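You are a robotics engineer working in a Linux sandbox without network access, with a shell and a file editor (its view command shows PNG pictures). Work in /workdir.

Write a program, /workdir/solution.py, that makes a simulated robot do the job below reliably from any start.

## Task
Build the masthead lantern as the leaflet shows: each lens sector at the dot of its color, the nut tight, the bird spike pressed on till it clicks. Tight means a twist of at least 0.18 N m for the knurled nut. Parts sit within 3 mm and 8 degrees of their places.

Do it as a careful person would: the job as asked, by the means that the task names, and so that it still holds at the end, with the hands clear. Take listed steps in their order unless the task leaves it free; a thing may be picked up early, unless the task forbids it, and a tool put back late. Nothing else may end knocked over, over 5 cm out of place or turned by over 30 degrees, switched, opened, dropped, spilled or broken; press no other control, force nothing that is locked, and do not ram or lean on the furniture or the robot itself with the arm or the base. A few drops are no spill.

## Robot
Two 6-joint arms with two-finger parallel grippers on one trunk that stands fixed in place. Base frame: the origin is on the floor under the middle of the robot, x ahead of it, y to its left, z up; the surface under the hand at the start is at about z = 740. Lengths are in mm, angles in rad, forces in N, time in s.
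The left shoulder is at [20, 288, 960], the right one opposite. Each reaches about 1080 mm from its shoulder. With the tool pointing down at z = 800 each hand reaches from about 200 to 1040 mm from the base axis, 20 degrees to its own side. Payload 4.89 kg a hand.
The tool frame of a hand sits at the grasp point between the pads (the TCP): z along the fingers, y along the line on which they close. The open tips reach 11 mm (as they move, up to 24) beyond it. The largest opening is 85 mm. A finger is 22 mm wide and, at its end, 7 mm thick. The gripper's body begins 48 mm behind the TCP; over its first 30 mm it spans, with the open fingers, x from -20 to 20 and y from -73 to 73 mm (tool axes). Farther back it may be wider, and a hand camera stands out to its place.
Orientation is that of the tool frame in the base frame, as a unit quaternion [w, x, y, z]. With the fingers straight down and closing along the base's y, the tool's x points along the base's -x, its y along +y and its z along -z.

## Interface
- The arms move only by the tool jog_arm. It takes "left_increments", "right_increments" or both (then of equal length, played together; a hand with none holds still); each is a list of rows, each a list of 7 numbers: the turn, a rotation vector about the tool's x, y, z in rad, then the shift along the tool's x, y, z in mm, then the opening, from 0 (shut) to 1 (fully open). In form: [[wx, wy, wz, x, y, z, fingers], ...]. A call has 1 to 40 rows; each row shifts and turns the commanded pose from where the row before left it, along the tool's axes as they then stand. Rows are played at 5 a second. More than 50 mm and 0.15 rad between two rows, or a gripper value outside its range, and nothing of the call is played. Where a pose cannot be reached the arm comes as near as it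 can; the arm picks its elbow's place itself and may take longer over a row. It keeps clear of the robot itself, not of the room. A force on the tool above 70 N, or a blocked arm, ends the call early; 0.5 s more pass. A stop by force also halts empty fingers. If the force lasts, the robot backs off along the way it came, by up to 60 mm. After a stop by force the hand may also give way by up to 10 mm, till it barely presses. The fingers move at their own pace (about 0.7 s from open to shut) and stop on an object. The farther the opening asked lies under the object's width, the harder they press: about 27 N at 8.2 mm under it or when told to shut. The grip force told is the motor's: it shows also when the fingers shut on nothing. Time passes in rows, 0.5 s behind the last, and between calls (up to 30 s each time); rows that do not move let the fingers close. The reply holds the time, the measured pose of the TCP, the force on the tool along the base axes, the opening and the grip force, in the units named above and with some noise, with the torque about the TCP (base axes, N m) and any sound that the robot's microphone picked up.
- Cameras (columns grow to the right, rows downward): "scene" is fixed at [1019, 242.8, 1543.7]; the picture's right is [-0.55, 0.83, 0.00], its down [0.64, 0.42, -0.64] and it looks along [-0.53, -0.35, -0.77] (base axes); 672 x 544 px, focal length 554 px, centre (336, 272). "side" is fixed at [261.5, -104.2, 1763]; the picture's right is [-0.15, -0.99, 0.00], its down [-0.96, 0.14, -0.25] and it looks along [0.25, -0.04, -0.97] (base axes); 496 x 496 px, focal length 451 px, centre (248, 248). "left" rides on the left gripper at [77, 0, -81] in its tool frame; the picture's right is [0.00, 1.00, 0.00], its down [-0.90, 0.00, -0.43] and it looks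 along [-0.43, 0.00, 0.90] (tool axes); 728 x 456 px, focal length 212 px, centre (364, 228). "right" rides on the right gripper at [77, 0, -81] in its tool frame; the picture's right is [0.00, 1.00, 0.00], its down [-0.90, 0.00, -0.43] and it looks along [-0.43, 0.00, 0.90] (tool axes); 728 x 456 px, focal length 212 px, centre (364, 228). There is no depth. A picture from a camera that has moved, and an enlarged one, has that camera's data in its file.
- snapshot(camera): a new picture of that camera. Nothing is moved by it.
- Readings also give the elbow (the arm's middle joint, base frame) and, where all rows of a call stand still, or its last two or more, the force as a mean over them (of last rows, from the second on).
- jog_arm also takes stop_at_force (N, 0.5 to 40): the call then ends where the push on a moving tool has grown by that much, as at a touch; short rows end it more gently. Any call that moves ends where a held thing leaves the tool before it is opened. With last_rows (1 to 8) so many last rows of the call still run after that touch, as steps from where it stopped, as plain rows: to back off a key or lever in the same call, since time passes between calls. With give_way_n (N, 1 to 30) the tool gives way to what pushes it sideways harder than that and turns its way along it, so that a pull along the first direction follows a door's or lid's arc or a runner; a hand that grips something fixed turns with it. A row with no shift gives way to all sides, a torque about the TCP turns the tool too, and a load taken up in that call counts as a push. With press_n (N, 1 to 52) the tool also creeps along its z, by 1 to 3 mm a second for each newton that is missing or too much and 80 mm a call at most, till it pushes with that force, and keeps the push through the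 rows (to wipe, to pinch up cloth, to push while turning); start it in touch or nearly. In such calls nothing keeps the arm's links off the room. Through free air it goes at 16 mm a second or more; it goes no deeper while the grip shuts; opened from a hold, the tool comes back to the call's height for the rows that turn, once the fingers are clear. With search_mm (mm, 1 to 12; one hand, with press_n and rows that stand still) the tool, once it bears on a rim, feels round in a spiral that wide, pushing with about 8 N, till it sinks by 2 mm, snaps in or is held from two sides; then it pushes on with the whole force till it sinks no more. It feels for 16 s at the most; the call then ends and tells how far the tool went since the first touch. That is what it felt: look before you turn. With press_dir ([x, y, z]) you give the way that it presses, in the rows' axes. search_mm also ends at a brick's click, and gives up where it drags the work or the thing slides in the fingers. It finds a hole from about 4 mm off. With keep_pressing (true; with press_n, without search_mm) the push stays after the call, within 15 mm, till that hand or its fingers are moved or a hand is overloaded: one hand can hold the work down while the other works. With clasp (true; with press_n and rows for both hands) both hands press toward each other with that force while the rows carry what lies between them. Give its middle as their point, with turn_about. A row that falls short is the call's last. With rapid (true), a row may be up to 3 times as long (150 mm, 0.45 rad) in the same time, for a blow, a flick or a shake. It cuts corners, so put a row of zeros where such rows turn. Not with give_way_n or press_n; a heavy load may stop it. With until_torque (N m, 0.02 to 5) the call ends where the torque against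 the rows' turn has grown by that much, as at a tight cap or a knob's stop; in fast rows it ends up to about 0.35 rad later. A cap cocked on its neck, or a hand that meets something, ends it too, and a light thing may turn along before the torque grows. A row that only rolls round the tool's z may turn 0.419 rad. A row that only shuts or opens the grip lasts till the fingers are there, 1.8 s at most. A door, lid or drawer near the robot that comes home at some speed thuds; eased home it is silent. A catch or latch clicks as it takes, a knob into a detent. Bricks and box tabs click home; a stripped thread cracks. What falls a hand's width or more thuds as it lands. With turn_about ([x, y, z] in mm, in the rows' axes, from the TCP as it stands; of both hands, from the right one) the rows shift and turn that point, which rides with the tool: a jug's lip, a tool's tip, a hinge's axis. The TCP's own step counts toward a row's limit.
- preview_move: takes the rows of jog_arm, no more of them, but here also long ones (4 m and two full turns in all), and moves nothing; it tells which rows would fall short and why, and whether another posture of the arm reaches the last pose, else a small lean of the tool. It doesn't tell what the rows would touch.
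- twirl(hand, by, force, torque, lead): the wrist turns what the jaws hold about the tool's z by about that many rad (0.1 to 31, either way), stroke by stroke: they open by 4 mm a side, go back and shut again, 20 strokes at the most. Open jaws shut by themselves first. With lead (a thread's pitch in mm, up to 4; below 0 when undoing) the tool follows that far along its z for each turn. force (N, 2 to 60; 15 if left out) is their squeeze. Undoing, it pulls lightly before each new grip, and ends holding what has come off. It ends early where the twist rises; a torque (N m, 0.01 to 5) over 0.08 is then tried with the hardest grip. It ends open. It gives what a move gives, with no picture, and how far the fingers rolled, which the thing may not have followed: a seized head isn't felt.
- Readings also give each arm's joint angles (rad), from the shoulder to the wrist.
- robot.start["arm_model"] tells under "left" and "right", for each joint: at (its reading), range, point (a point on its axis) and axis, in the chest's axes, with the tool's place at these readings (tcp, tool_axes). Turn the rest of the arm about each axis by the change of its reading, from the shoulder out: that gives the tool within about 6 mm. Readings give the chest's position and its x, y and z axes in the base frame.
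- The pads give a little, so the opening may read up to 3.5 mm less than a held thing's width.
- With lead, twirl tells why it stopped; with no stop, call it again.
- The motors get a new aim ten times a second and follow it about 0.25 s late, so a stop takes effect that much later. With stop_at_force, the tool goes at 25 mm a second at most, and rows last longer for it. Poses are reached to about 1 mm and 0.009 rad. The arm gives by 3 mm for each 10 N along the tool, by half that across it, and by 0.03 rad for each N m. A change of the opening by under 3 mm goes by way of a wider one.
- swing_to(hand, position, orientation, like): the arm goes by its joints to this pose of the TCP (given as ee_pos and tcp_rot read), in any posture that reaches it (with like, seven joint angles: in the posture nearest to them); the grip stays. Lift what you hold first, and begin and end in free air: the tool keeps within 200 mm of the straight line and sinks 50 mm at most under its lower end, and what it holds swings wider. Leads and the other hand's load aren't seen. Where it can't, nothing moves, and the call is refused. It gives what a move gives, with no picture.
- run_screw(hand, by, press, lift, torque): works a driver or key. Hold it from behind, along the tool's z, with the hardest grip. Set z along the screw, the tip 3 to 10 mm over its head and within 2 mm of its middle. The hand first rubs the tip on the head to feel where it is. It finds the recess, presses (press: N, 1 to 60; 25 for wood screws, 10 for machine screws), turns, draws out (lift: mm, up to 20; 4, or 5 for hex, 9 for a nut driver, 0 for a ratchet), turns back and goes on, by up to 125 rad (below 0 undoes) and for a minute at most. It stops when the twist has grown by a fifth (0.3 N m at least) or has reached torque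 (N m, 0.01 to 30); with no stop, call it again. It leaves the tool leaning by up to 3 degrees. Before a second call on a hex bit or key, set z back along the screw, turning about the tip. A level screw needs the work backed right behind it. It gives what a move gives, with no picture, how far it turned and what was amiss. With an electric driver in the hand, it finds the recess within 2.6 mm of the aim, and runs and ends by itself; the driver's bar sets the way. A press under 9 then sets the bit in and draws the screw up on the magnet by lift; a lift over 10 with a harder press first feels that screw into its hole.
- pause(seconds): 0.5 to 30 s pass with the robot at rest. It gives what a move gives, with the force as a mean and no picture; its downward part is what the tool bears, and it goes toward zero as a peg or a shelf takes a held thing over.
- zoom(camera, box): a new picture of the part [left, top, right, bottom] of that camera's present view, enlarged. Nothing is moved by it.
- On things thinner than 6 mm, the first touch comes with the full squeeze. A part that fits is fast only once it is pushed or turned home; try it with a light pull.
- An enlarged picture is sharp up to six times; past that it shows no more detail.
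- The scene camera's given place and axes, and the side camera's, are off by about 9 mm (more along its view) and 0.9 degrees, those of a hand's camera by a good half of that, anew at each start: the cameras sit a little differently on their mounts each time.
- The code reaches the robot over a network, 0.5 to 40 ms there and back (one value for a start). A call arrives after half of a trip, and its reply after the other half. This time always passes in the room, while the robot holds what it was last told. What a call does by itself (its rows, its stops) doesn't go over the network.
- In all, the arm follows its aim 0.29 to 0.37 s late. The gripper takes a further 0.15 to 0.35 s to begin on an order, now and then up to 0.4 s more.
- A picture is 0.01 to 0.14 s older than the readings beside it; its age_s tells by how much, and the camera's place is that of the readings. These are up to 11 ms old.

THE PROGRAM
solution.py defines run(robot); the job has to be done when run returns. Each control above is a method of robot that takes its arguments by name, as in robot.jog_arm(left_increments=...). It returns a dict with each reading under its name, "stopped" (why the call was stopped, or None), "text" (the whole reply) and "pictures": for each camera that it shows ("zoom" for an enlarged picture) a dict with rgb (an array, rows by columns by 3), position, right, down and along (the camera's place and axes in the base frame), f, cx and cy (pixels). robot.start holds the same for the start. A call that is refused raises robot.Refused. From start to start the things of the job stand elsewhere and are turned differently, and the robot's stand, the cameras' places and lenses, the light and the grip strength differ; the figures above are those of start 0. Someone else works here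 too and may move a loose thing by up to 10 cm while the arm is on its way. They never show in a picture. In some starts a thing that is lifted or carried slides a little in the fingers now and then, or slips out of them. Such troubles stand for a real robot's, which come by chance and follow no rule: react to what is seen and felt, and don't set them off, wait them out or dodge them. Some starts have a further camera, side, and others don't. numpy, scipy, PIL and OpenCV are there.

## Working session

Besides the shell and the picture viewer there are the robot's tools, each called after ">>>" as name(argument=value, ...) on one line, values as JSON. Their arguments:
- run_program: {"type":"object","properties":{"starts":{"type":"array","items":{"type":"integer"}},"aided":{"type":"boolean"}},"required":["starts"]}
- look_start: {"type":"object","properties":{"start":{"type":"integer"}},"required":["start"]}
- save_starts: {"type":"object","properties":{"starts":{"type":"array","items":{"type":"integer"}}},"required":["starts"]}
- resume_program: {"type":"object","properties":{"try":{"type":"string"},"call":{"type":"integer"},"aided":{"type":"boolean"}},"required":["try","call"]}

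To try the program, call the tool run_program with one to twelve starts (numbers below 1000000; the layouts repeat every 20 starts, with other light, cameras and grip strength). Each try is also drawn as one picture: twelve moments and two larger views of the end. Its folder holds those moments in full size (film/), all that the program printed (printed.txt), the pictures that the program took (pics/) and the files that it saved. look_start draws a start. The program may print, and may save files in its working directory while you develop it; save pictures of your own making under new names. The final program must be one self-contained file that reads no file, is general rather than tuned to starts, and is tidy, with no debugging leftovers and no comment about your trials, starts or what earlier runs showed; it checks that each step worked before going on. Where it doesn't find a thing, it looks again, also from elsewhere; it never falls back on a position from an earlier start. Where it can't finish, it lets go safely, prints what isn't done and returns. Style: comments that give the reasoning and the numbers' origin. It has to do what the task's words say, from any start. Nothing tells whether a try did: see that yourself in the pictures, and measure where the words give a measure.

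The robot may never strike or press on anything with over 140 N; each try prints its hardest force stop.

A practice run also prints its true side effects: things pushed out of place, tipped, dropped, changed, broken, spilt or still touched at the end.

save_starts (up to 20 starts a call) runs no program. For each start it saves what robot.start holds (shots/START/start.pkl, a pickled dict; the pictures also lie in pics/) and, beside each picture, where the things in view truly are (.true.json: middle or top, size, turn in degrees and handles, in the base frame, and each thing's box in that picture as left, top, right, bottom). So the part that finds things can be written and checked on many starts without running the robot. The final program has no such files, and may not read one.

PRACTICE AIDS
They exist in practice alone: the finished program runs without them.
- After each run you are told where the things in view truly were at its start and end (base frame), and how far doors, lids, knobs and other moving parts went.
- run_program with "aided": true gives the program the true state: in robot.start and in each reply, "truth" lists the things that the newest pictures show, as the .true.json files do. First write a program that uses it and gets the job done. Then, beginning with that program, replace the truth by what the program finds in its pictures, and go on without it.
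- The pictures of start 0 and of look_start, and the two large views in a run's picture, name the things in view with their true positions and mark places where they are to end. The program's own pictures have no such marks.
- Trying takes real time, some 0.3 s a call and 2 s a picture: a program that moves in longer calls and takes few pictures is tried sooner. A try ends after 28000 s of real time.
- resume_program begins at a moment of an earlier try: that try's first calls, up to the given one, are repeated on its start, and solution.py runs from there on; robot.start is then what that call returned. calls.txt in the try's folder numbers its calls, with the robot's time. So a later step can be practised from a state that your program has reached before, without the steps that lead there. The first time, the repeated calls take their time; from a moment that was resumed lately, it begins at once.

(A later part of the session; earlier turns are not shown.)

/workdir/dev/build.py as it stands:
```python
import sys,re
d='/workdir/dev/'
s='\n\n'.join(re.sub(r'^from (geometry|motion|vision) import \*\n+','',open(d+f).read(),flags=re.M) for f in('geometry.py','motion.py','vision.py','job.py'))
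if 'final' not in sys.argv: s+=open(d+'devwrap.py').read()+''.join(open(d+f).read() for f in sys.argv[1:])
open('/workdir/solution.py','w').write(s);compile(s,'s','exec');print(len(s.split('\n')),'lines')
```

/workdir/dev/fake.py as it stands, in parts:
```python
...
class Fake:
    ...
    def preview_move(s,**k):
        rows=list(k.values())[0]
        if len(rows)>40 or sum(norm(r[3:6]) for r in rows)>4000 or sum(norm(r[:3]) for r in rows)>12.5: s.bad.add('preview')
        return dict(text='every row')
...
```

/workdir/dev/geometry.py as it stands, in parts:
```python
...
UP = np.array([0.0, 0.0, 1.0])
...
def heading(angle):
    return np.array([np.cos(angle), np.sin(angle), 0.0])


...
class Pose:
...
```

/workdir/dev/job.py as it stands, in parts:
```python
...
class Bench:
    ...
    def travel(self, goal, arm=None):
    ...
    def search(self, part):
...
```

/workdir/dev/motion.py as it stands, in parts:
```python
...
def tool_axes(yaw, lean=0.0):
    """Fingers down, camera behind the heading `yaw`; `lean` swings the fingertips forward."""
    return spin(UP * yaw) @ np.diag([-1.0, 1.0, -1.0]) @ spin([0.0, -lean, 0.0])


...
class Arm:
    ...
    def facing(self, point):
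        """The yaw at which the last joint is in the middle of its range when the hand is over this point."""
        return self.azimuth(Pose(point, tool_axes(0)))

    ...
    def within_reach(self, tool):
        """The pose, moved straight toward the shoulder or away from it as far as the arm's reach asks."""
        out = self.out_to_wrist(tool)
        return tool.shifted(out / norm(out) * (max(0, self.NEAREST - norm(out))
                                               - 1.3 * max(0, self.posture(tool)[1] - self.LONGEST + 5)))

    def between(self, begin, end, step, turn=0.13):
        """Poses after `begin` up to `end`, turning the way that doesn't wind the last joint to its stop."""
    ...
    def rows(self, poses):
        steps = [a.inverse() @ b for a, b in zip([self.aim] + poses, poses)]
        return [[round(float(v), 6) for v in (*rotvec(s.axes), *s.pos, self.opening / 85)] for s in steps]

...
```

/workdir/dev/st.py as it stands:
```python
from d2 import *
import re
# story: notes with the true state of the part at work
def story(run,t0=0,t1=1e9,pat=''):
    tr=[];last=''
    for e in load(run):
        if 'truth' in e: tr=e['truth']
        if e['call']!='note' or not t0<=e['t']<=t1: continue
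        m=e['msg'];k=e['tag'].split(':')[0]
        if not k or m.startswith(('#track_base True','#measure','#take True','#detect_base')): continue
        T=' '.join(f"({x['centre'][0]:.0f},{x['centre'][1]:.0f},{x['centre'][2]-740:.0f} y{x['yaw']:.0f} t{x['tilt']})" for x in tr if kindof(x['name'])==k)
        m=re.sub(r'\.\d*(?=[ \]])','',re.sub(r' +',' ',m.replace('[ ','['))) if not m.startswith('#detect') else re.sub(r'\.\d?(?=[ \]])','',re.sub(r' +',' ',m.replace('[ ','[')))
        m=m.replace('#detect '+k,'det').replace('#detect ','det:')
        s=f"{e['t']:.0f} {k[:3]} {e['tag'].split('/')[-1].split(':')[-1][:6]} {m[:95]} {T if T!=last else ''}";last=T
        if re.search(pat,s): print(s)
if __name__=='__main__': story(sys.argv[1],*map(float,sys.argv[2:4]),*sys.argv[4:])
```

```bash
cd /workdir/dev; cat t_rel.py; echo; cat d2.py; python t_rel.py 26 2>&1 | tail -40
```

```text
from d2 import *
def rel(e,k):
    b=truths(e,'base');t=truths(e,k)
    if not b or not t: return None
    b=b[0];t=t[0];a=deg(b['yaw']-90)+DOTS[k];d=np.array(t['centre'])-[*b['centre'][:2],740]
    return f"r{d@heading(a)-SHAPES[k].middle[0]:+.1f} s{d@heading(a+np.pi/2):+.1f} b{d[2]-22:.0f} y{np.degrees(wrap(deg(t['yaw'])-a)):+.0f} t{t['tilt']}"
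for r in runs(*sys.argv[1:]):
    L=[e for e in load(r) if e.get('call')=='jog_arm']
    for i in range(2,len(L)-1):
        for s in('left','right'):
            e,p=L[i],L[i-1]
            if 39<p[s+'_width']<48 and p[s+'_finger_force']>12 and e[s+'_width']>p[s+'_width']+4 and 812<p[s+'_ee_pos'][2]<830:
                k=min(DOTS,key=lambda k:min([norm(np.array(t['centre'])-p[s+'_ee_pos']) for t in truths(p,k)]+[999]))
                w,x,y,z=p[s+'_tcp_rot'];ax=Rotation.from_quat([x,y,z,w]).as_matrix();a=deg(truths(p,'base')[0]['yaw']-90)+DOTS[k] if truths(p,'base') else 0
                F=np.array(p[s+'_force'])
                print(r[:3],r[9:],k[0],f"z{p[s+'_ee_pos'][2]-740:.1f} l{np.degrees(yaw_and_lean(ax)[1]):+.0f} G{p[s+'_finger_force']:.0f} F{F@heading(a):+.0f},{F[2]:+.0f}",'S' if p['stopped'] else '-',rel(p,k),'>',rel(e,k),'>',(rel(L[i+1],k) or ' ').split()[-1:])

import sys;sys.path.insert(0,'/workdir/dev')
from lg import load,runs
from job import *
np.set_printoptions(precision=2,suppress=True,linewidth=170)
def fing(e):
    h=gripper_hull(round(e.get('w',60)));return [Pose(e['pos'],e['axes']).out(h[(h[:,2]>-45)&(h[:,1]*s>=0)]) for s in(-1,1)]
def pic(run,e): return dict(e['pic'],fingers=fing(e),rgb=cv2.imread(f"/workdir/runs/{run}/{e['pic']['file']}")[...,::-1])
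def shots(run,pat): 
    import re;return [e for e in load(run) if 'pic' in e and re.search(pat,e['tag'])]
def mkview(run,e):
    p=pic(run,e);v=View(p,e['mount'],e['tint']);v.p=p;return v
def kindof(name):
    for k in SHAPES:
        if k in name.split(): return k
def truths(e,k): return [t for t in e.get('truth',[]) if kindof(t['name'])==k]
def draw(view,items,size=None,centre=None,out=300):
    im=((view.p['rgb']/255.)**.6*255).astype('u1');s=1;o=np.zeros(2)
    if size:
        c=view.project(centre);h=size*view.scale(centre);s=out/(2*h);o=c-h
        im=cv2.warpAffine(im,np.array([[s,0,-o[0]*s],[0,s,-o[1]*s]]),(out,out),flags=cv2.INTER_CUBIC)
    im=np.ascontiguousarray(im)
    for S,P in items:
        _,px,al=view.trace(S,P);f,_=view.nearest(px,al,1.5)
        for u,g in zip(px,f): cv2.circle(im,tuple(((u-o)*s*16).astype(int)),12,(0,255,0) if g else (255,0,255),-1,cv2.LINE_AA,4)
    return im
def sheet(ims,cols,fn='/workdir/v/a.png'):
    ims=list(ims)+[ims[0]*0]*(-len(ims)%cols)
    cv2.imwrite(fn,np.vstack([np.hstack(ims[i:i+cols]) for i in range(0,len(ims),cols)])[...,::-1])
def text(im,s,y=13): cv2.putText(im,s,(3,y),0,.45,(255,255,0),1,cv2.LINE_AA);return im
_load=load
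def load(run):
    L=_load(run);t=0
    for e in L: t=e.setdefault('t',t)
    return L
def load(run):
    L=_load(run);t=0
    for e in L: t=e.setdefault('t',t)
    w={}
    for i,e in enumerate(L):
        if 'left_width' in e: w=e
        if 'pic' in e: e['w']=w.get(e['side']+'_width',85)
        if 'pic' in e and not e.get('truth'): e['truth']=next((x['truth'] for x in L[i:] if x.get('truth')),[])
    return L
026 14 r z73.6 l+15 G43 F+1,-0 - r+94.3 s-92.9 b-16 y+114 t90 > r+94.3 s-92.9 b-16 y+114 t90 > ['t90']
026 14 r z80.9 l+15 G44 F+1,+0 S r-0.5 s+0.8 b23 y-0 t0 > r+9.3 s+0.8 b17 y+1 t25 > ['t25']
026 14 g z80.5 l+15 G43 F-0,+0 S r-0.7 s-0.3 b22 y+0 t0 > r-0.7 s-0.3 b16 y+0 t0 > ['t0']
026 15 r z80.5 l-15 G22 F+2,+0 S r+0.9 s-1.5 b23 y-0 t0 > r+7.2 s-0.1 b16 y+2 t21 > ['t21']
026 15 g z80.6 l-15 G21 F+1,+0 S r+0.1 s+0.3 b23 y+0 t1 > r+7.4 s+0.2 b16 y+1 t20 > ['t20']
026 15 w z80.3 l+15 G22 F+0,+0 S r-0.2 s+0.2 b24 y+0 t0 > r+10.9 s+1.5 b17 y-1 t30 > ['t30']
026 16 r z80.7 l+15 G35 F+0,+0 S r-0.7 s+0.5 b23 y-0 t0 > r+0.0 s-0.1 b16 y-0 t0 > ['t0']
026 16 g z80.7 l+15 G36 F-0,+0 S r+0.4 s+0.5 b23 y-1 t0 > r+0.4 s+0.5 b16 y+0 t0 > ['t0']
026 16 w z80.3 l+15 G36 F+0,-0 S r-0.2 s-0.4 b23 y-1 t0 > r+0.5 s+0.8 b16 y+0 t0 > ['t0']
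026 17 r z80.5 l+15 G42 F+0,+0 S r-0.2 s+0.7 b23 y+1 t0 > r+0.1 s-0.3 b16 y+1 t0 > ['t0']
026 17 g z81.6 l+15 G38 F+1,+1 S r+0.7 s-1.4 b24 y-1 t1 > r+0.0 s-0.6 b16 y-1 t0 > ['t0']
026 17 w z79.8 l+15 G42 F+1,+1 S r+0.7 s-0.5 b23 y+0 t1 > r-0.2 s-0.2 b16 y+2 t0 > ['t0']
026 18 g z73.6 l+15 G24 F-1,+3 - r-268.7 s-54.4 b-16 y+166 t90 > r-268.7 s-53.4 b-16 y+166 t90 > ['t90']
026 18 r z81.0 l-15 G25 F-0,+1 S r+0.4 s-0.4 b23 y-0 t180 > r+0.4 s-0.4 b16 y-0 t180 > ['t180']
026 18 g z81.0 l+15 G25 F+0,-0 S r+0.2 s+0.4 b23 y+0 t0 > r+7.2 s-1.4 b17 y+1 t21 > ['t21']
026 18 g z73.4 l+15 G25 F+1,-0 - r+8.2 s-1.4 b16 y+1 t24 > r+7.2 s-1.4 b16 y+1 t20 > ['t20']
026 19 r z80.7 l+15 G21 F+1,+1 S r+0.2 s-0.1 b24 y+1 t0 > r+0.2 s+0.9 b16 y+2 t0 > ['t0']
026 19 g z80.9 l+15 G21 F+0,+2 S r+0.4 s+0.7 b23 y+0 t0 > r-0.5 s+0.3 b16 y-1 t0 > ['t0']
026 19 w z80.2 l+15 G21 F-0,-1 S r-0.5 s-0.9 b24 y+1 t0 > r+0.1 s-0.1 b16 y+0 t0 > ['t0']
```

```bash
cd /workdir/dev; python st.py 026_start14 480 800 | cut -c1-200 | head -50; echo; python lg.py 026_start19 780 960 'tighten' nut | cut -c1-260 | tail -32
```

```text
485 red  #lower_into_groove True 23.1 (424,126,45 y66 t0)
490 red check_ #out_of_seat red off 17.5 (428,134,39 y67 t25)
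508 red check_ #out_of_seat red off 0.7 (424,126,38 y66 t0)
508 gre fetch #plan right [423 -67 798] [16 15] w57 tilt0 mount (424,-67,22 y-165 t0)
512 gre sighti det 0.65 [442 -62 740] y-165 zz1.00 
537 gre  #lower_into_groove True 22.9 (430,94,44 y-46 t0)
542 gre check_ #out_of_seat green off 1.4 (430,94,38 y-46 t0)
544 gre check_ #out_of_seat red off 0.8 
551 whi fetch #plan left [249 -246 771] [-83 45] w63 tilt0 shift (251,-262,22 y-82 t0)
570 whi sighti det 0.67 [249 -244 740] y-83 zz1.00; 0.32 [254 -235 730] y51 zz0.00 
577 whi sighti det 0.49 [249 -244 740] y-80 zz1.00; 0.35 [253 -236 730] y52 zz0.00 
626 whi sighti det 0.51 [330 225 740] y-129 zz1.00; 0.42 [393 131 740] y118 zz1.00 
626 whi sighti det 0.36 [445 112 740] y17 zz1.00; 0.35 [443 126 740] y5 zz1.00 
626 whi sighti det 0.45 [707 171 766] y173 zz-0.00; 0.37 [714 216 730] y72 zz0.00 
626 whi sighti det 0.33 [728 199 766] y82 zz0.00 
626 whi sighti det 0.36 [345 259 740] y71 zz1.00 
626 whi sighti det 0.66 [249 -244 740] y-84 zz1.00; 0.36 [253 -235 730] y52 zz0.00 
626 whi sighti det 0.46 [664 -191 766] y-179 zz0.00; 0.46 [660 -191 766] y-8 zz-0.00 
656 whi sighti det 0.31 [330 239 740] y179 zz1.00 
727 whi sighti det 0.34 [378 117 740] y171 zz1.00 
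727 whi sighti det 0.38 [707 82 766] y84 zz-0.00; 0.35 [672 192 730] y171 zz0.00 
727 whi sighti det 0.39 [616 322 730] y35 zz0.00; 0.38 [703 173 766] y174 zz-0.00 
727 whi sighti det 0.31 [409 148 740] y108 zz1.00; 0.31 [568 300 766] y-89 zz-0.00 
727 whi sighti det 0.35 [387 127 740] y156 zz1.00; 0.32 [333 252 740] y85 zz1.00 
727 whi sighti det 0.60 [249 -244 740] y-84 zz1.00; 0.38 [257 -237 730] y52 zz0.00 
727 whi sighti det 0.45 [435 94 740] y2 zz1.00; 0.36 [433 80 740] y-65 zz1.00 
727 whi sighti det 0.38 [641 -111 766] y-94 zz0.00; 0.38 [641 -113 766] y85 zz-0.00 
727 whi sighti det 0.32 [618 -153 740] y14 zz1.00 
727 whi sighti det 0.75 [248 -244 740] y-83 zz1.00; 0.34 [245 -235 740] y-90 zz1.00 

786.3 :tighten/twirl r [668.1,-20.5,880.0] F[-0.3,0.1,-0.2] w38.4 fingers rolled: 5.201 | strokes: 4 [669.0,-20.0,857.0] y-129.0 t0
787.4 :tighten/settle r [669.3,-18.7,879.4] F[-0.6,-0.2,0.3] w38.4 [669.0,-20.0,857.0] y-129.0 t0
788.9 :tighten/settle r [668.4,-18.9,879.4] F[0.1,-0.2,-0.1] w38.4 [669.0,-20.0,857.0] y-129.0 t0
809.2 :tighten/twirl r [668.0,-19.2,879.6] F[-0.3,-1.0,0.7] w38.4 fingers rolled: 5.201 | strokes: 3 [669.0,-20.0,856.0] y-67.0 t0
837.9 :tighten/twirl r [667.9,-19.2,879.2] F[-0.3,0.6,-0.5] w38.8 fingers rolled: 2.042 | strokes: 3 | stopped: the twist at the wrist rose to the torque asked for [669.0,-20.0,856.0] y151.0 t0
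846.6 :tighten/twirl r [668.3,-19.0,878.1] F[0.8,-0.2,0.6] w39.7 fingers rolled: 0.995 | strokes: 1 [669.0,-20.0,856.0] y149.0 t0
869.8 :tighten/twirl r [668.6,-18.8,879.1] F[0.5,0.8,0.9] w38.5 fingers rolled: 0.995 | strokes: 2 [669.0,-20.0,856.0] y148.0 t0
884.5 :tighten/twirl r [669.0,-18.7,878.3] F[-0.9,-0.7,0.4] w38.8 fingers rolled: 0.995 | strokes: 1 [669.0,-20.0,856.0] y147.0 t0
899.4 :tighten/twirl r [668.7,-18.6,879.2] F[-0.3,0.1,1.3] w38.8 fingers rolled: 0.995 | strokes: 1 [669.0,-20.0,856.0] y146.0 t0
913.8 :tighten/twirl r [669.0,-18.1,879.4] F[0.8,0.2,-0.3] w38.8 fingers rolled: 0.995 | strokes: 1 [669.0,-20.0,856.0] y146.0 t0
914.9 :tighten/settle r [668.7,-18.7,878.3] F[0.0,-0.6,-0.1] w38.8 [669.0,-20.0,856.0] y146.0 t0
929.8 :tighten/twirl r [668.5,-18.7,878.2] F[-0.2,0.6,0.0] w39.2 fingers rolled: 0.995 | strokes: 1 [669.0,-20.0,856.0] y145.0 t0
946.2 :tighten/check_s #out_of_seat nut off 0.3
```

```bash
cd /workdir/dev; python lg.py 026_start14 255 281 '^[^N]' red | cut -c1-210; echo; python lg.py 026_start17 335 357 '^[^N]' white | cut -c1-210; echo;  python lg.py 026_start18 255 277 '^[^N]' red | cut -c1-210
```

```text
255.0 red:fetch/travel r [293.7,19.9,857.4] F[0.6,-0.3,0.1] w57.4 [295.0,21.0,762.0] y53.0 t0
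255.0 red:fetch/recogni i043.jpg [295.0,21.0,762.0] y53.0 t0
258.4 red:take/settle r [296.5,23.5,811.5] F[0.4,-0.2,-0.4] w57.4 [295.0,21.0,762.0] y53.0 t0
259.9 red:take/settle r [295.8,21.9,811.5] F[0.1,-0.6,0.3] w57.4 [295.0,21.0,762.0] y53.0 t0
261.3 red:take/settle r [295.5,23.0,811.4] F[0.2,-0.9,0.1] w57.4 [295.0,21.0,762.0] y53.0 t0
262.8 red:take/settle r [296.5,22.1,811.5] F[0.4,0.5,-1.0] w57.4 [295.0,21.0,762.0] y53.0 t0
264.2 red:take/touch r [295.8,21.9,799.1] F[0.2,-0.6,0.0] w57.4 [295.0,21.0,762.0] y53.0 t0
265.3 red:fetch/take r [295.7,22.2,797.0] F[-0.2,-0.5,0.2] w57.4 [295.0,21.0,762.0] y53.0 t0
267.1 red:take/grip r [295.7,22.2,797.1] F[0.4,-0.1,0.7] w41.1 [295.0,21.0,762.0] y53.0 t0
270.5 red:hover_o/travel r [424.3,128.0,945.9] F[-0.1,0.3,-0.1] w39.1 [425.0,127.0,911.0] y48.0 t3
270.5 red:hover_o/track_b i044.jpg [425.0,127.0,911.0] y48.0 t3
270.5 red:hover_o/measure i045.jpg [425.0,127.0,911.0] y48.0 t3
273.2 red:lower_i r [425.3,128.7,864.8] F[0.0,-0.4,-0.1] w39.1 [427.0,129.0,830.0] y65.0 t0
275.7 red:lower_i/touch r [425.5,127.9,828.5] F[0.3,0.6,-0.7] w39.1 [427.0,128.0,794.0] y65.0 t0
275.7 red:lower_i/measure i046.jpg [427.0,128.0,794.0] y65.0 t0
277.7 red:lower_i r [424.1,125.9,825.6] F[0.7,2.2,0.7] w39.1 [426.0,126.0,791.0] y65.0 t0
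279.1 red:lower_i/touch r [424.1,126.2,822.1] F[0.2,0.1,0.5] w0.3 row 5 : the held thing left the tool [548.0,176.0,746.0] y-180.0 t90
280.9 red:let_go/grip r [424.4,126.3,822.5] F[-0.8,0.2,0.4] w55.8 [548.0,176.0,746.0] y-180.0 t90

339.8 white:fetch/travel r [365.6,-162.4,856.8] F[-0.5,-0.4,0.4] w62.6 [362.0,-165.0,762.0] y-86.0 t0
339.8 white:fetch/recogni i054.jpg [362.0,-165.0,762.0] y-86.0 t0
343.1 white:take/settle r [358.4,-161.6,808.4] F[-0.8,0.1,0.2] w62.6 [362.0,-165.0,762.0] y-86.0 t0
344.5 white:take/settle r [360.1,-161.8,808.3] F[-0.3,-0.1,0.5] w62.6 [362.0,-165.0,762.0] y-86.0 t0
345.9 white:take/settle r [360.7,-162.8,808.5] F[0.3,-0.2,-0.2] w62.6 [362.0,-165.0,762.0] y-86.0 t0
347.3 white:take/settle r [360.7,-162.8,808.5] F[0.9,0.7,0.6] w62.6 [362.0,-165.0,762.0] y-86.0 t0
348.8 white:take/touch r [360.7,-162.4,797.0] F[-0.2,0.1,-0.6] w62.6 [362.0,-165.0,762.0] y-86.0 t0
350.6 white:take/grip r [360.7,-162.4,797.2] F[1.3,0.7,-0.3] w46.9 [361.0,-165.0,762.0] y-85.0 t0
354.9 white:hover_o/travel r [529.5,168.6,943.3] F[0.5,1.0,0.2] w0.0 heard: thud | row 18 : the held thing left the tool [474.0,115.0,748.0] y-34.0 t90
356.9 white:let_go/grip r [529.5,168.7,943.3] F[0.2,0.8,-0.3] w63.2 [474.0,115.0,748.0] y-34.0 t90

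257.3 red:fetch/travel r [314.5,-48.4,857.5] F[0.0,0.4,0.0] w57.1 [315.0,-47.0,762.0] y-62.0 t0
257.3 red:fetch/recogni i044.jpg [315.0,-47.0,762.0] y-62.0 t0
260.7 red:take/settle r [316.1,-48.5,809.6] F[0.0,0.5,-0.1] w57.1 [315.0,-47.0,762.0] y-62.0 t0
262.2 red:take/settle r [315.9,-48.6,809.9] F[0.2,-0.6,0.3] w57.1 [315.0,-47.0,762.0] y-62.0 t0
263.6 red:take/settle r [315.4,-47.9,810.1] F[0.2,0.5,0.2] w57.1 [315.0,-47.0,762.0] y-62.0 t0
265.0 red:take/settle r [315.3,-48.0,809.5] F[0.5,-0.7,0.4] w57.1 [315.0,-47.0,762.0] y-62.0 t0
266.5 red:take/touch r [315.4,-47.2,797.5] F[-0.9,-0.8,-0.8] w57.1 [315.0,-47.0,762.0] y-62.0 t0
268.7 red:take/grip r [315.4,-47.1,797.7] F[-0.2,-0.3,0.0] w41.2 [315.0,-47.0,762.0] y-62.0 t0
275.1 red:hover_o/travel r [475.2,88.6,944.3] F[0.4,-0.6,0.4] w0.0 heard: thud | row 27 : the held thing left the tool [250.0,-15.0,751.0] y56.0 t88
```

```bash
cd /workdir/dev; python lg.py 026_start14 544 582 '' | cut -c1-330 | grep -v sighti
```

```text
544.0 green:inspect/travel r [417.3,109.1,945.5] F[0.4,-0.3,0.9] w85.0 
544.0 green:inspect/track_b i071.jpg 
544.0 green:check_s/inspect #track_base True [416.7 107.7 740.2] y10.5 zz1.00
544.0 green:review/check_s #out_of_seat red off 0.8
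551.2 white:park/travel r [659.2,-518.9,1273.1] F[-0.3,0.7,0.7] w85.0 
551.2 white:plan/can_vis left hand would fall short: row 5,6 (row 5: the arm would meet the other arm; short by 19.0 mm and 0.035 rad; another posture of 
551.2 white:plan/can_vis left hand would fall short: row 5,6 (row 5: the arm would meet the other arm; short by 16.0 mm and 0.017 rad; another posture of 
551.2 white:plan/can_vis left hand would fall short: row 5,6 (row 5: the arm would meet the other arm; short by 19.0 mm and 0.035 rad; another posture of 
551.2 white:plan/can_vis left hand would fall short: row 5,6 (row 5: the arm would meet the other arm; short by 16.0 mm and 0.017 rad; another posture of 
551.2 white:plan/can_vis every row is in reach
551.2 white:fetch #plan left [ 249. -246. 771.] [-83. 45.] w63 tilt0 shift
560.2 white:look_cl/travel l [256.8,-255.5,850.8] F[-0.3,0.4,0.7] w63.3 left hand out of reach,approached as far as the arm can: row 34 (row 34: the arm would meet the other arm; short by 8.0 mm and 0.
561.2 white:look_cl/travel l [255.4,-256.4,853.2] F[-0.6,0.5,1.0] w63.3 left hand out of reach,approached as far as the arm can: row 2 (row 2: the arm would meet the other arm; short by 8.0 mm and 0.01
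563.9 white:look_fr/travel l [267.3,-258.8,958.9] F[1.5,-0.4,0.1] w63.3 left hand out of reach,approached as far as the arm can: row 10 (row 10: the arm would meet the other arm; short by 22.0 mm and 0
565.0 white:look_fr/travel l [267.2,-258.9,958.7] F[-0.3,-0.4,-0.2] w63.3 left hand out of reach,approached as far as the arm can: row 2 (row 2: the arm would meet the other arm; short by 20.0 mm and 0.1
566.1 white:look_fr/travel l [264.5,-258.9,958.6] F[0.0,-0.6,0.2] w63.3 left hand out of reach,approached as far as the arm can: row 2 (row 2: the arm would meet the other arm; short by 18.0 mm and 0.0
567.2 white:look_fr/travel l [264.5,-258.9,958.5] F[-0.4,-0.4,0.0] w63.3 left hand out of reach,approached as far as the arm can: row 2 (row 2: the arm would meet the other arm; short by 21.0 mm and 0.0
569.5 white:look_fr/travel l [271.5,-132.1,1030.7] F[0.3,-0.1,-0.5] w63.3 
569.5 white:wide_vi/look_fr i072.jpg 
573.3 white:look_cl/travel l [252.5,-229.8,887.2] F[-0.5,0.9,0.1] w63.3 left hand out of reach,approached as far as the arm can: row 8 (row 8: the arm would meet the other arm; short by 8.0 mm and 0.03
574.3 white:look_cl/travel l [252.6,-229.6,887.5] F[-0.4,0.5,-0.3] w63.3 left hand out of reach,approached as far as the arm can: row 2 (row 2: the arm would meet the other arm; short by 11.0 mm and 0.0
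577.0 white:look_fr/travel l [382.3,-261.6,1029.0] F[-0.8,0.1,0.6] w63.3 
577.0 white:wide_vi/look_fr i073.jpg 
579.9 white:look_fr/travel l [342.7,-308.5,1001.4] F[-1.0,1.2,-0.4] w63.3 left hand out of reach,approached as far as the arm can: row 4 (row 4: the arm would meet the other arm; short by 34.0 mm and 0.0
581.0 white:look_fr/travel l [342.8,-308.4,1001.5] F[0.0,0.5,0.3] w63.3 left hand out of reach,approached as far as the arm can: row 2 (row 2: the arm would meet the other arm; short by 27.0 mm and 0.0
```

```bash
cd /workdir; ls shots/14 shots/14/pics; python - <<'E'
import cv2,glob,numpy as np
ims=[cv2.resize(cv2.imread(glob.glob(f'/workdir/shots/{n}/pics/*scene.png')[0]),(420,340)) for n in (14,3,7,11,16,19)]
cv2.imwrite('/workdir/v/a.png',np.vstack([np.hstack(ims[:3]),np.hstack(ims[3:])]))
E
```

```text
shots/14:
pics
start.pkl

shots/14/pics:
000_left.json
000_left.png
000_left.true.json
000_right.json
000_right.png
000_right.true.json
000_scene.json
000_scene.png
000_scene.true.json
000_side.json
000_side.png
000_side.true.json
```

View /workdir/v/a.png

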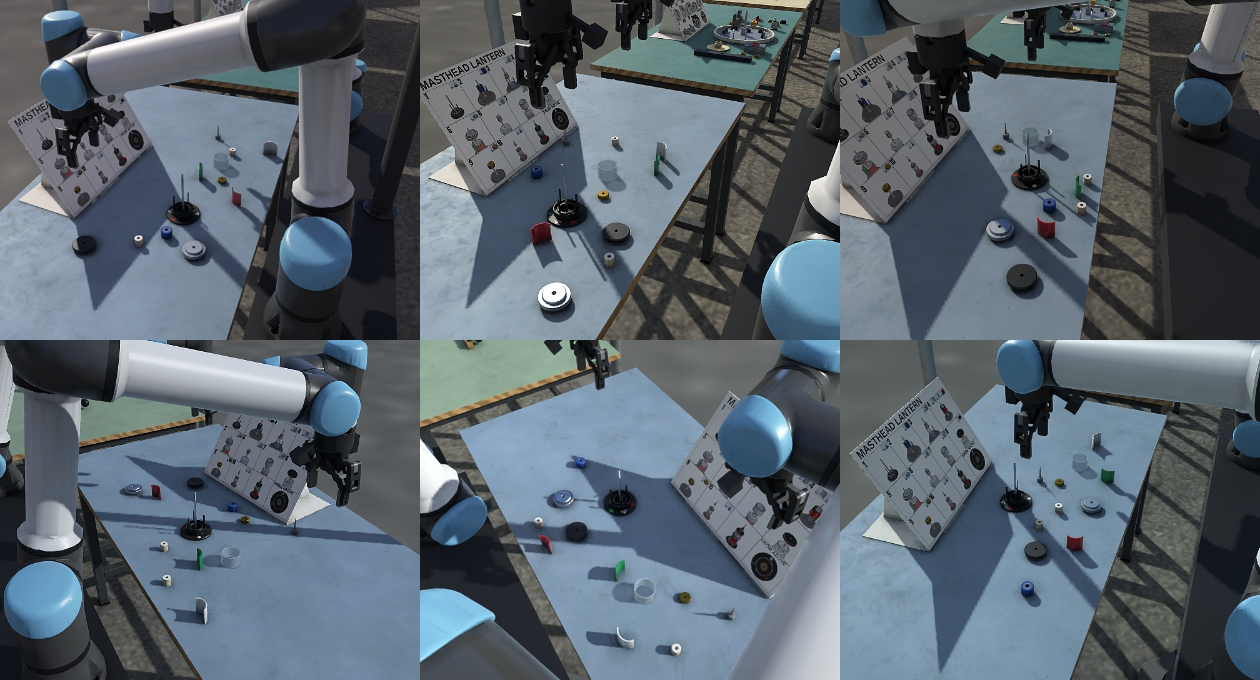

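```bash
cd /workdir/dev; cat > x_park.py <<'E'

def experiment(R, B):
    import builtins
    L, Rr = B.arms
    def ok(arm, tool):
        rep = R.r.preview_move(**{arm.side + "_increments": arm.rows([arm.within_reach(p) for p in arm.between(arm.aim, tool, 200, 0.6)[:-1]] + [tool])})
        t = rep['text']
        return '.' if 'fall short' not in t else 'A' if 'other arm' in t else 'S' if 'itself' in t or 'body' in t else 'x'
    B.travel(Pose([450, 0, 1050], tool_axes(-.5)), L)
    for spot, yaw in (([660, -520, 1270], 0), ([520, -720, 1270], -.6), ([330, -820, 1270], -1.0), ([100, -850, 1270], -1.4)):
        B.travel(Pose(spot, tool_axes(yaw)), Rr)
        builtins.print(spot, Rr.tool.pos, R.log[-1].get('right_elbow'))
        for x in (240, 300):
            builtins.print(x, ' '.join(''.join(ok(L, Pose([x, y, z], tool_axes(L.facing(np.array([x, y, z]))+t))) for z, t in ((790, 0), (870, 0), (870, 1.5), (870, -1.5), (1030, 0))) for y in (-150, -220, -290, -360, -430)))
    B.travel(Pose([330, 820, 1270], tool_axes(1)), L)
    B.travel(Pose([450, -288, 950], tool_axes(0)), Rr)
    for a in (-.6, 0, .6):
        builtins.print('own', a, ' '.join(''.join(ok(Rr, Pose(p := Rr.pivot * [1, 1, 0] + d * heading(a) + z * UP, tool_axes(Rr.facing(p) + t))) for z, t in ((780, 0), (870, 0), (800, 1.5), (800, -1.5), (800, 2.6), (1030, 0))) for d in (210, 230, 250, 270, 290, 310)))
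E
python build.py x_park.py
```

```text
1659 lines
```

>>> run_program(starts=[14], aided=true)

```text
start 14: the program ran to its end; ended at 37 s after 315 calls; force stops 0; side effects: none; picture: runs/027_start14/film.png
truly, at the start (base frame, mm): lantern base middle [418.0, 109.0, 807.0], turned 99.0 degrees; red lens sector middle [295.0, 21.0, 762.0], turned 53.0 degrees; green lens sector middle [424.0, -67.0, 762.0], turned -165.0 degrees; white lens sector middle [251.0, -262.0, 762.0], turned -82.0 degrees; driver module middle [429.0, 204.0, 751.0], turned -92.0 degrees; lamp core middle [485.0, 254.0, 751.0], turned 179.0 degrees; lamp core middle [366.0, -219.0, 751.0], turned -136.0 degrees; middle deck middle [343.0, 239.0, 749.0], turned 122.0 degrees; anchor light lens middle [385.0, -151.0, 756.0], turned 95.0 degrees; lantern hood middle [611.0, 303.0, 747.0], turned -43.0 degrees; knurled nut middle [358.0, -66.0, 746.0], turned 174.0 degrees; bird spike middle [440.0, -303.0, 766.0], turned 74.0 degrees; leaflet middle [760.0, -2.0, 873.0], turned -97.0 degrees
truly, at the end (base frame, mm): lantern base middle [418.0, 109.0, 807.0], turned 99.0 degrees; red lens sector middle [295.0, 21.0, 762.0], turned 53.0 degrees; green lens sector middle [424.0, -67.0, 762.0], turned -165.0 degrees; white lens sector middle [251.0, -262.0, 762.0], turned -82.0 degrees; driver module middle [429.0, 204.0, 751.0], turned -92.0 degrees; lamp core middle [485.0, 254.0, 751.0], turned 179.0 degrees; lamp core middle [366.0, -219.0, 751.0], turned -136.0 degrees; middle deck middle [343.0, 239.0, 749.0], turned 122.0 degrees; anchor light lens middle [385.0, -151.0, 756.0], turned 95.0 degrees; lantern hood middle [611.0, 303.0,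 747.0], turned -43.0 degrees; knurled nut middle [358.0, -66.0, 746.0], turned 174.0 degrees; bird spike middle [440.0, -303.0, 766.0], turned 74.0 degrees; leaflet middle [760.0, -2.0, 873.0], turned -97.0 degrees
[660, -520, 1270] [ 658.6 -519.4 1271.2] [182.3, -462.3, 1366.1]
240 ..... .AA.A AAAAA AAAAA AAAAA
300 ..... ....A ....A ....A ...AA
[520, -720, 1270] [ 520.6 -721.3 1268.6] [105.4, -464.3, 1381.1]
240 ..... .AAAA AAAAA AAAAA AAAAA
300 ..... ..A.. .AA.A A.A.A AAAAA
[330, -820, 1270] [ 331.6 -821.8 1269.4] [65.3, -415.1, 1386.2]
240 ..... ..... AAAAA AAAAA AAAAA
300 ..... ..... .AA.A AAAAA AAAAA
[100, -850, 1270] [  99.8 -848.7 1270.5] [77.6, -365.5, 1381.0]
240 ..... ..... ....A AAAAA AAAAA
300 ..... ..... ..... .AAAA AAAAA
own -0.6 SSSSS. S.SSS. S.SSS. S..... ...... ......
own 0 SSSSS. S.SSS. S.SSS. ...... ...... ......
own 0.6 SSSSS. S.SSS. S.SSS. ...... ...... ......
t 34 cpu 1 pics 0
```

```bash
cd /workdir/dev; python t_rel.py 16 24 2>&1 | python -c "
import sys,re,collections
c=collections.defaultdict(list)
for l in sys.stdin:
    m=re.search(r'^(\d+) (\d+) (\w) z([\d.]+) l(\S+) G(\d+) F(\S+) . r(\S+) s(\S+) b(\d+) y(\S+) t(\d+) > .* t(\d+) > \[.t(\d+)',l)
    if m and int(m[12])%180<8: 
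        c[int(m[10])].append(int(m[14])%180)
        if 3<int(m[14])<170: print(l.strip())
for b in sorted(c): print(b,len(c[b]),[x for x in c[b] if x>3])
"; cat slips.py | head -20; python slips.py 16 26 | cut -c1-170 | tail -40
```

```text
016 2 r z80.8 l+15 G30 F+0,-1 S r+0.2 s-0.5 b21 y-1 t0 > r+4.4 s+0.0 b17 y+2 t13 > ['t13']
21 5 [13]
from lg import *
import sys
for r in runs(*sys.argv[1:]):
    try: L=load(r)
    except Exception: continue
    n=0;tg=0;out=[];prev={'left':85,'right':85}
    for i,e in enumerate(L):
        if e.get('call')!='jog_arm': continue
        for s in prev:
            w=e[s+'_width'];f=e.get(s+'_finger_force',0)
            if f>12 and w>8 and prev[s]>w+4: n+=1;tg=e['t']
            if w<3 and prev[s]>8 and 'held thing left' in (e.get('stopped') or ''):
                k=e.get('tag','').split(':')[0]
                later=[x for x in L[i:i+12] if 'truth' in x]
                tr=[(x['centre'],x['tilt']) for x in (later[-1]['truth'] if later else []) if k and k in x['name']]
                out.append(f"grip{n} {k} +{e['t']-tg:.1f}s {e.get('tag','').split('/')[-1]} at {np.round(e[s+'_ee_pos'])} -> {tr}")
            prev[s]=w
    print(r,n,'|'.join(out))
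016_start1 11 
016_start2 10 
018_start0 10 grip10 carry nut +2.2s carry nut at [ 530. -123.  914.] -> []
018_start3 11 
018_start4 10 
018_start5 10 
018_start6 10 
018_start7 11 
018_start8 9 
018_start9 11 grip6 carry deck +2.4s carry deck at [565. 154. 910.] -> []
018_start10 10 
018_start11 10 
018_start12 10 
018_start13 10 
020_start21 0 
020_start24 3 
021_start21 9 
021_start24 9 
021_start30 4 grip4 green +7.9s green:lower_into_groove at [634. 282. 926.] -> [([629.0, 224.0, 746.0], 90)]
021_start32 8 
022_start21 9 
022_start32 11 grip3 green +46.7s grip at [378. -77. 802.] -> [([370.0, -48.0, 746.0], 90)]
022_start35 7 grip4 green +4.1s travel at [557.  22. 949.] -> [([512.0, 62.0, 746.0], 90)]|grip5 green +1.4s travel at [507.  68. 817.] -> [([505.0, 52.0, 746.0], 90)]|gr
022_start39 21 
024_start26 9 
024_start30 15 grip3 red +4.5s travel at [640. 315. 949.] -> [([770.0, 496.0, 746.0], 90)]
024_start32 13 
024_start33 4 grip3 red +7.2s red:lower_into_groove at [665. -83. 874.] -> [([871.0, -291.0, 746.0], 90)]|grip4 red +4.4s travel at [ 674. -114.  925.] -> [([708.0, -22.0
024_start35 13 grip5 white +3.7s travel at [519.   2. 949.] -> [([348.0, -50.0, 748.0], 90)]
024_start38 12 grip6 deck +3.1s travel at [474. 229. 912.] -> [([401.0, 315.0, 749.0], 0)]
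025_start4 14 
025_start9 11 
026_start14 9 grip3 red +12.0s touch at [424. 126. 822.] -> [([548.0, 176.0, 746.0], 90)]
026_start15 6 
026_start16 11 
026_start17 16 grip5 white +4.3s travel at [530. 169. 943.] -> [([474.0, 115.0, 748.0], 90)]|grip10 deck +2.2s travel at [582. 281. 908.] -> [([596.0, 338.0, 749.0], 0)]
026_start18 9 grip3 red +6.4s travel at [475.  89. 944.] -> [([253.0, -12.0, 746.0], 90)]
026_start19 11 
```

```bash
cd /workdir/dev; cat slides.py; python slides.py 16 26 | cut -c1-220 | tail -40; grep -n "sector\|grip(" aided1.py | head -30
```

```text
from d2 import *
import sys
def scan(run):
    out=[];held={}
    for e in load(run):
        if 'truth' not in e or 'left_width' not in e: continue
        for s in('left','right'):
            w,x,y,z=e[s+'_tcp_rot'];T=Pose(e[s+'_ee_pos'],Rotation.from_quat([x,y,z,w]).as_matrix())
            gripping=e[s+'_finger_force']>8 and e['call']!='twirl'
            if not gripping: held.pop(s,None);continue
            if s not in held:
                c=[t for t in e['truth'] if norm(T.into(np.array(t['centre']))-[0,0,25])<26 and kindof(t['name']) not in(None,'base')]
                if c and e[s+'_width']>8: t=c[0];held[s]=[t['name'],T.into(np.array(t['centre'])),e['t'],t['tilt'],wrap(deg(t['yaw'])-T.yaw),e[s+'_finger_force']]
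                continue
            h=held[s];c=[t for t in e['truth'] if t['name']==h[0]]
            if not c: continue
            t=min(c,key=lambda t:norm(np.array(t['centre'])-T.pos));r=T.into(np.array(t['centre']));d=r-h[1];dy=np.degrees(wrap(deg(t['yaw'])-T.yaw-h[4]))
            if h[3]<10 and (norm(d)>2.2 or abs(t['tilt']-h[3])>3 or abs(dy)>5):
                out.append(f"{kindof(h[0])}+{e['t']-h[2]:.0f}s"+(f" LOST t{t['tilt']:.0f}" if e[s+'_width']<8 else f" {d.round(0)} t{t['tilt']:.0f} y{dy:.0f}")+f" F{h[5]:.0f}")
                h[1],h[3],h[4]=r,t['tilt'],wrap(deg(t['yaw'])-T.yaw)
                if e[s+'_width']<8: held.pop(s)
    return out
for run in runs(*sys.argv[1:]):
    o=scan(run)
    if o: print(run,'; '.join(o)[:330])
016_start1 white+3s [0. 1. 1.] t1 y10 F39; core+4s [ 0. -0.  0.] t0 y6 F38
105:            A.grip(0);w0=A.width;held[0]=key
108:            if A.width<w-5: print('MISSED',sh(name));A.grip(w+18);A.move(A.aim_pos+UP*100);continue
128:                A.grip(A.width+8);A.move(A.aim_pos-ax2[:,2]*25)
136:                A.grip(w+10)
138:            A.move(np.array([*A.aim_pos[:2],TZ+(215 if name=='spike' else 175)]));A.grip(85)
170:    T.grip(45);T.move(T.aim_pos+UP*20);T.move(T.aim_pos+UP*30);Hd.read(T.reply);Hd.resync();Hd.move(Hd.aim_pos+UP*10);Hd.move(Hd.aim_pos+UP*5);Hd.move(back)Traceback (most recent call last):
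  File "/workdir/dev/slides.py", line 24, in <module>
    o=scan(run)
  File "/workdir/dev/slides.py", line 5, in scan
    for e in load(run):
             ~~~~^^^^^
  File "/workdir/dev/d2.py", line 41, in load
    if 'pic' in e: e['w']=w.get(e['side']+'_width',85)
                                ~^^^^^^^^
KeyError: 'side'
```

```bash
cd /workdir/dev; sed -i "s/if 'pic' in e: e\['w'\]=w.get(e\['side'\]+'_width',85)/if 'side' in e: e['w']=w.get(e['side']+'_width',85)/" d2.py; python slides.py 16 26 | cut -c1-260 | tail -40; sed -n 92,137p aided1.py
```

```text
016_start1 white+3s [0. 1. 1.] t1 y10 F39; core+4s [ 0. -0.  0.] t0 y6 F38
018_start0 red+7s [-0.  1.  1.] t1 y-11 F27; green+5s [ 0. -1.  0.] t1 y12 F27; nut+2s LOST t180 F27
018_start3 core+5s [-0.  0. -1.] t0 y-14 F44
018_start5 core+9s [ 0. -0.  0.] t4 y2 F23
018_start7 nut+6s [-0. -2. -8.] t0 y-0 F27; nut+7s [-0. -0. -6.] t0 y-0 F27
018_start9 deck+2s LOST t0 F31
018_start12 nut+3s [-2. -0.  1.] t0 y0 F24; nut+6s [-0. -0. -8.] t0 y-0 F24; nut+7s [ 0. -0. -5.] t0 y0 F24
021_start30 green+8s LOST t96 F38
022_start35 driver+3s [ 1. -0.  0.] t0 y8 F33; green+4s LOST t90 F34
022_start39 hood+6s [-1. -0. -1.] t0 y-108 F36; hood+6s [ 1.  1. -1.] t0 y-108 F36; hood+6s [ 1.  0. -1.] t0 y-108 F36; hood+6s [-1. -1. -1.] t0 y-108 F36; hood+6s [ 1.  0. -1.] t0 y-108 F36; hood+6s [-0. -1. -1.] t0 y-108 F36; core+5s [ 1.  1. -1.] t0 y-150 F
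024_start26 hood+4s [-1. -0.  5.] t0 y0 F24
024_start30 red+4s LOST t90 F39
024_start33 red+7s LOST t106 F38
024_start35 white+4s LOST t90 F33
024_start38 deck+3s LOST t0 F29; anchor+4s [-0. -0.  1.] t0 y6 F29; spike+4s [-1.  0. -3.] t0 y-1 F29
025_start4 driver+3s [0. 1. 0.] t49 y-2 F28; core+3s [-0. -0. -0.] t48 y-7 F28; anchor+4s [ 0. -1.  0.] t68 y27 F28; nut+4s [0. 1. 0.] t56 y-11 F28; spike+4s [ 0. -0. -0.] t60 y-17 F28; deck+4s [0. 1. 0.] t74 y-31 F27; core+4s [-0.  1.  0.] t53 y-12 F27; hood+
025_start9 driver+4s [-0.  1. -0.] t56 y8 F31; core+3s [ 1. -1.  0.] t48 y1 F31; anchor+4s [-0. -1.  0.] t48 y11 F31; nut+3s [-0. -0.  1.] t49 y-6 F31; spike+4s [-1.  0.  0.] t48 y-11 F30; deck+5s [0. 0. 1.] t48 y8 F30
026_start14 red+3s [-1. -1. -0.] t3 y-17 F44; red+12s LOST t90 F44
026_start16 core+12s [ 1. -0. -0.] t0 y-9 F36
026_start17 green+4s [0. 1. 0.] t1 y-10 F42; white+4s LOST t90 F42; deck+2s LOST t0 F42; nut+3s [-0. -0.  0.] t0 y-11 F41
026_start18 red+6s LOST t88 F25
                sc,p,ax,p2,ax2=max(opts,key=lambda o:o[0]);H=44;below=p[2]-TZ
                if sc<10: print('tight',name,[round(o[0]) for o in opts])
            else:
                w,H,tz=DISC[name.rstrip('12')];below=tz+fingertip(w);p=c+UP*below
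                sc,yaw=max((min(room(p,tool_axes(y),w+18,name),15)-abs(y)*2,y) for y in deg(np.arange(-90,91,15)))
                if sc<8: print('tight',name,sc)
                ax=ax2=tool_axes(yaw);p2=b+UP*(seat+below)
            A.opening=w+18
            A.travel(p+UP*60,ax,TZ+185);look(A,c+UP*H/2,4,'near '+name)
            t2=get(name)
            if t2['centre']!=t['centre']: print('MOVED2',R.t,t['centre'],t['yaw'],sh(name));continue
            A.settle(p+UP*(H+3-(below-fingertip(w))),ax)
            if not A.move(A.aim_pos-UP*(H+3-(below-fingertip(w))),stop_at_force=8): print('bump',name,A.force)
            A.grip(0);w0=A.width;held[0]=key
            mid=lambda:A.pos-UP*(below-H/2)
            look(A,mid(),3.5,'gripped '+name);t0=get(name);rel0=A.axes.T@(t0['centre']-A.pos)
            if A.width<w-5: print('MISSED',sh(name));A.grip(w+18);A.move(A.aim_pos+UP*100);continue
            R.tag='carry '+name
            ok=A.travel(np.array([*p2[:2],TZ+146+below]),ax2,TZ+146+below)
            if not ok: print('carry stop',name,R.t,A.pos,R.log[-1]['msg'][:150])
            if lost(A,w,name): continue
            look(A,mid(),3.5,'held '+name);t1=get(name);rel=A.axes.T@(t1['centre']-A.pos)
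            d=rel-rel0
            if np.linalg.norm(d)>1.4 or t1['tilt']>1: print('SLID',name,R.t,d,t1['tilt'],w0,A.width)
            else: d*=0
            look(A,b+UP*6,3.5,'base '+name);b2,bow2=base()
            if np.linalg.norm(b2-b)>0 or abs(wrap(bow2-bow))>.001: print('base moved',b2-b,np.degrees(wrap(bow2-bow)))
            p2=p2+b2-b-A.axes@d
            R.tag='place '+name
            if name in SECT:
                A.move(p2+UP*52+heading(a2)*3,ax2)
                if A.move(p2+UP*12+heading(a2)*3,stop_at_force=5):
                    A.settle(p2+UP*10,ax2);look(A,mid(),3.5,'over '+name);A.move(A.aim_pos-UP*10,stop_at_force=4)
                R.note('err',(A.pos-p2)@heading(a2),(A.pos-p2)@heading(a2+np.pi/2))
                pass;R.note('bottom',A.pos[2]-p2[2]+16)
                if lost(A,w,name): continue
                A.grip(A.width+8);A.move(A.aim_pos-ax2[:,2]*25)
            else:
                A.settle(p2+UP*(138-seat),ax2)
                for f in (5,8):
                    ok=A.move(np.array([*A.aim_pos[:2],max(TZ+90,p2[2]-(3 if name=='spike' else 1))]),stop_at_force=f)
                    R.note('bottom',A.pos[2]-p2[2]+seat,A.force)
                    if ok or A.pos[2]-p2[2]<(8 if name=='nut' else 1.5):break
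                if lost(A,w,name): continue
                A.grip(w+10)
            A.opening=min(85,w+30) if name not in SECT else A.opening
```

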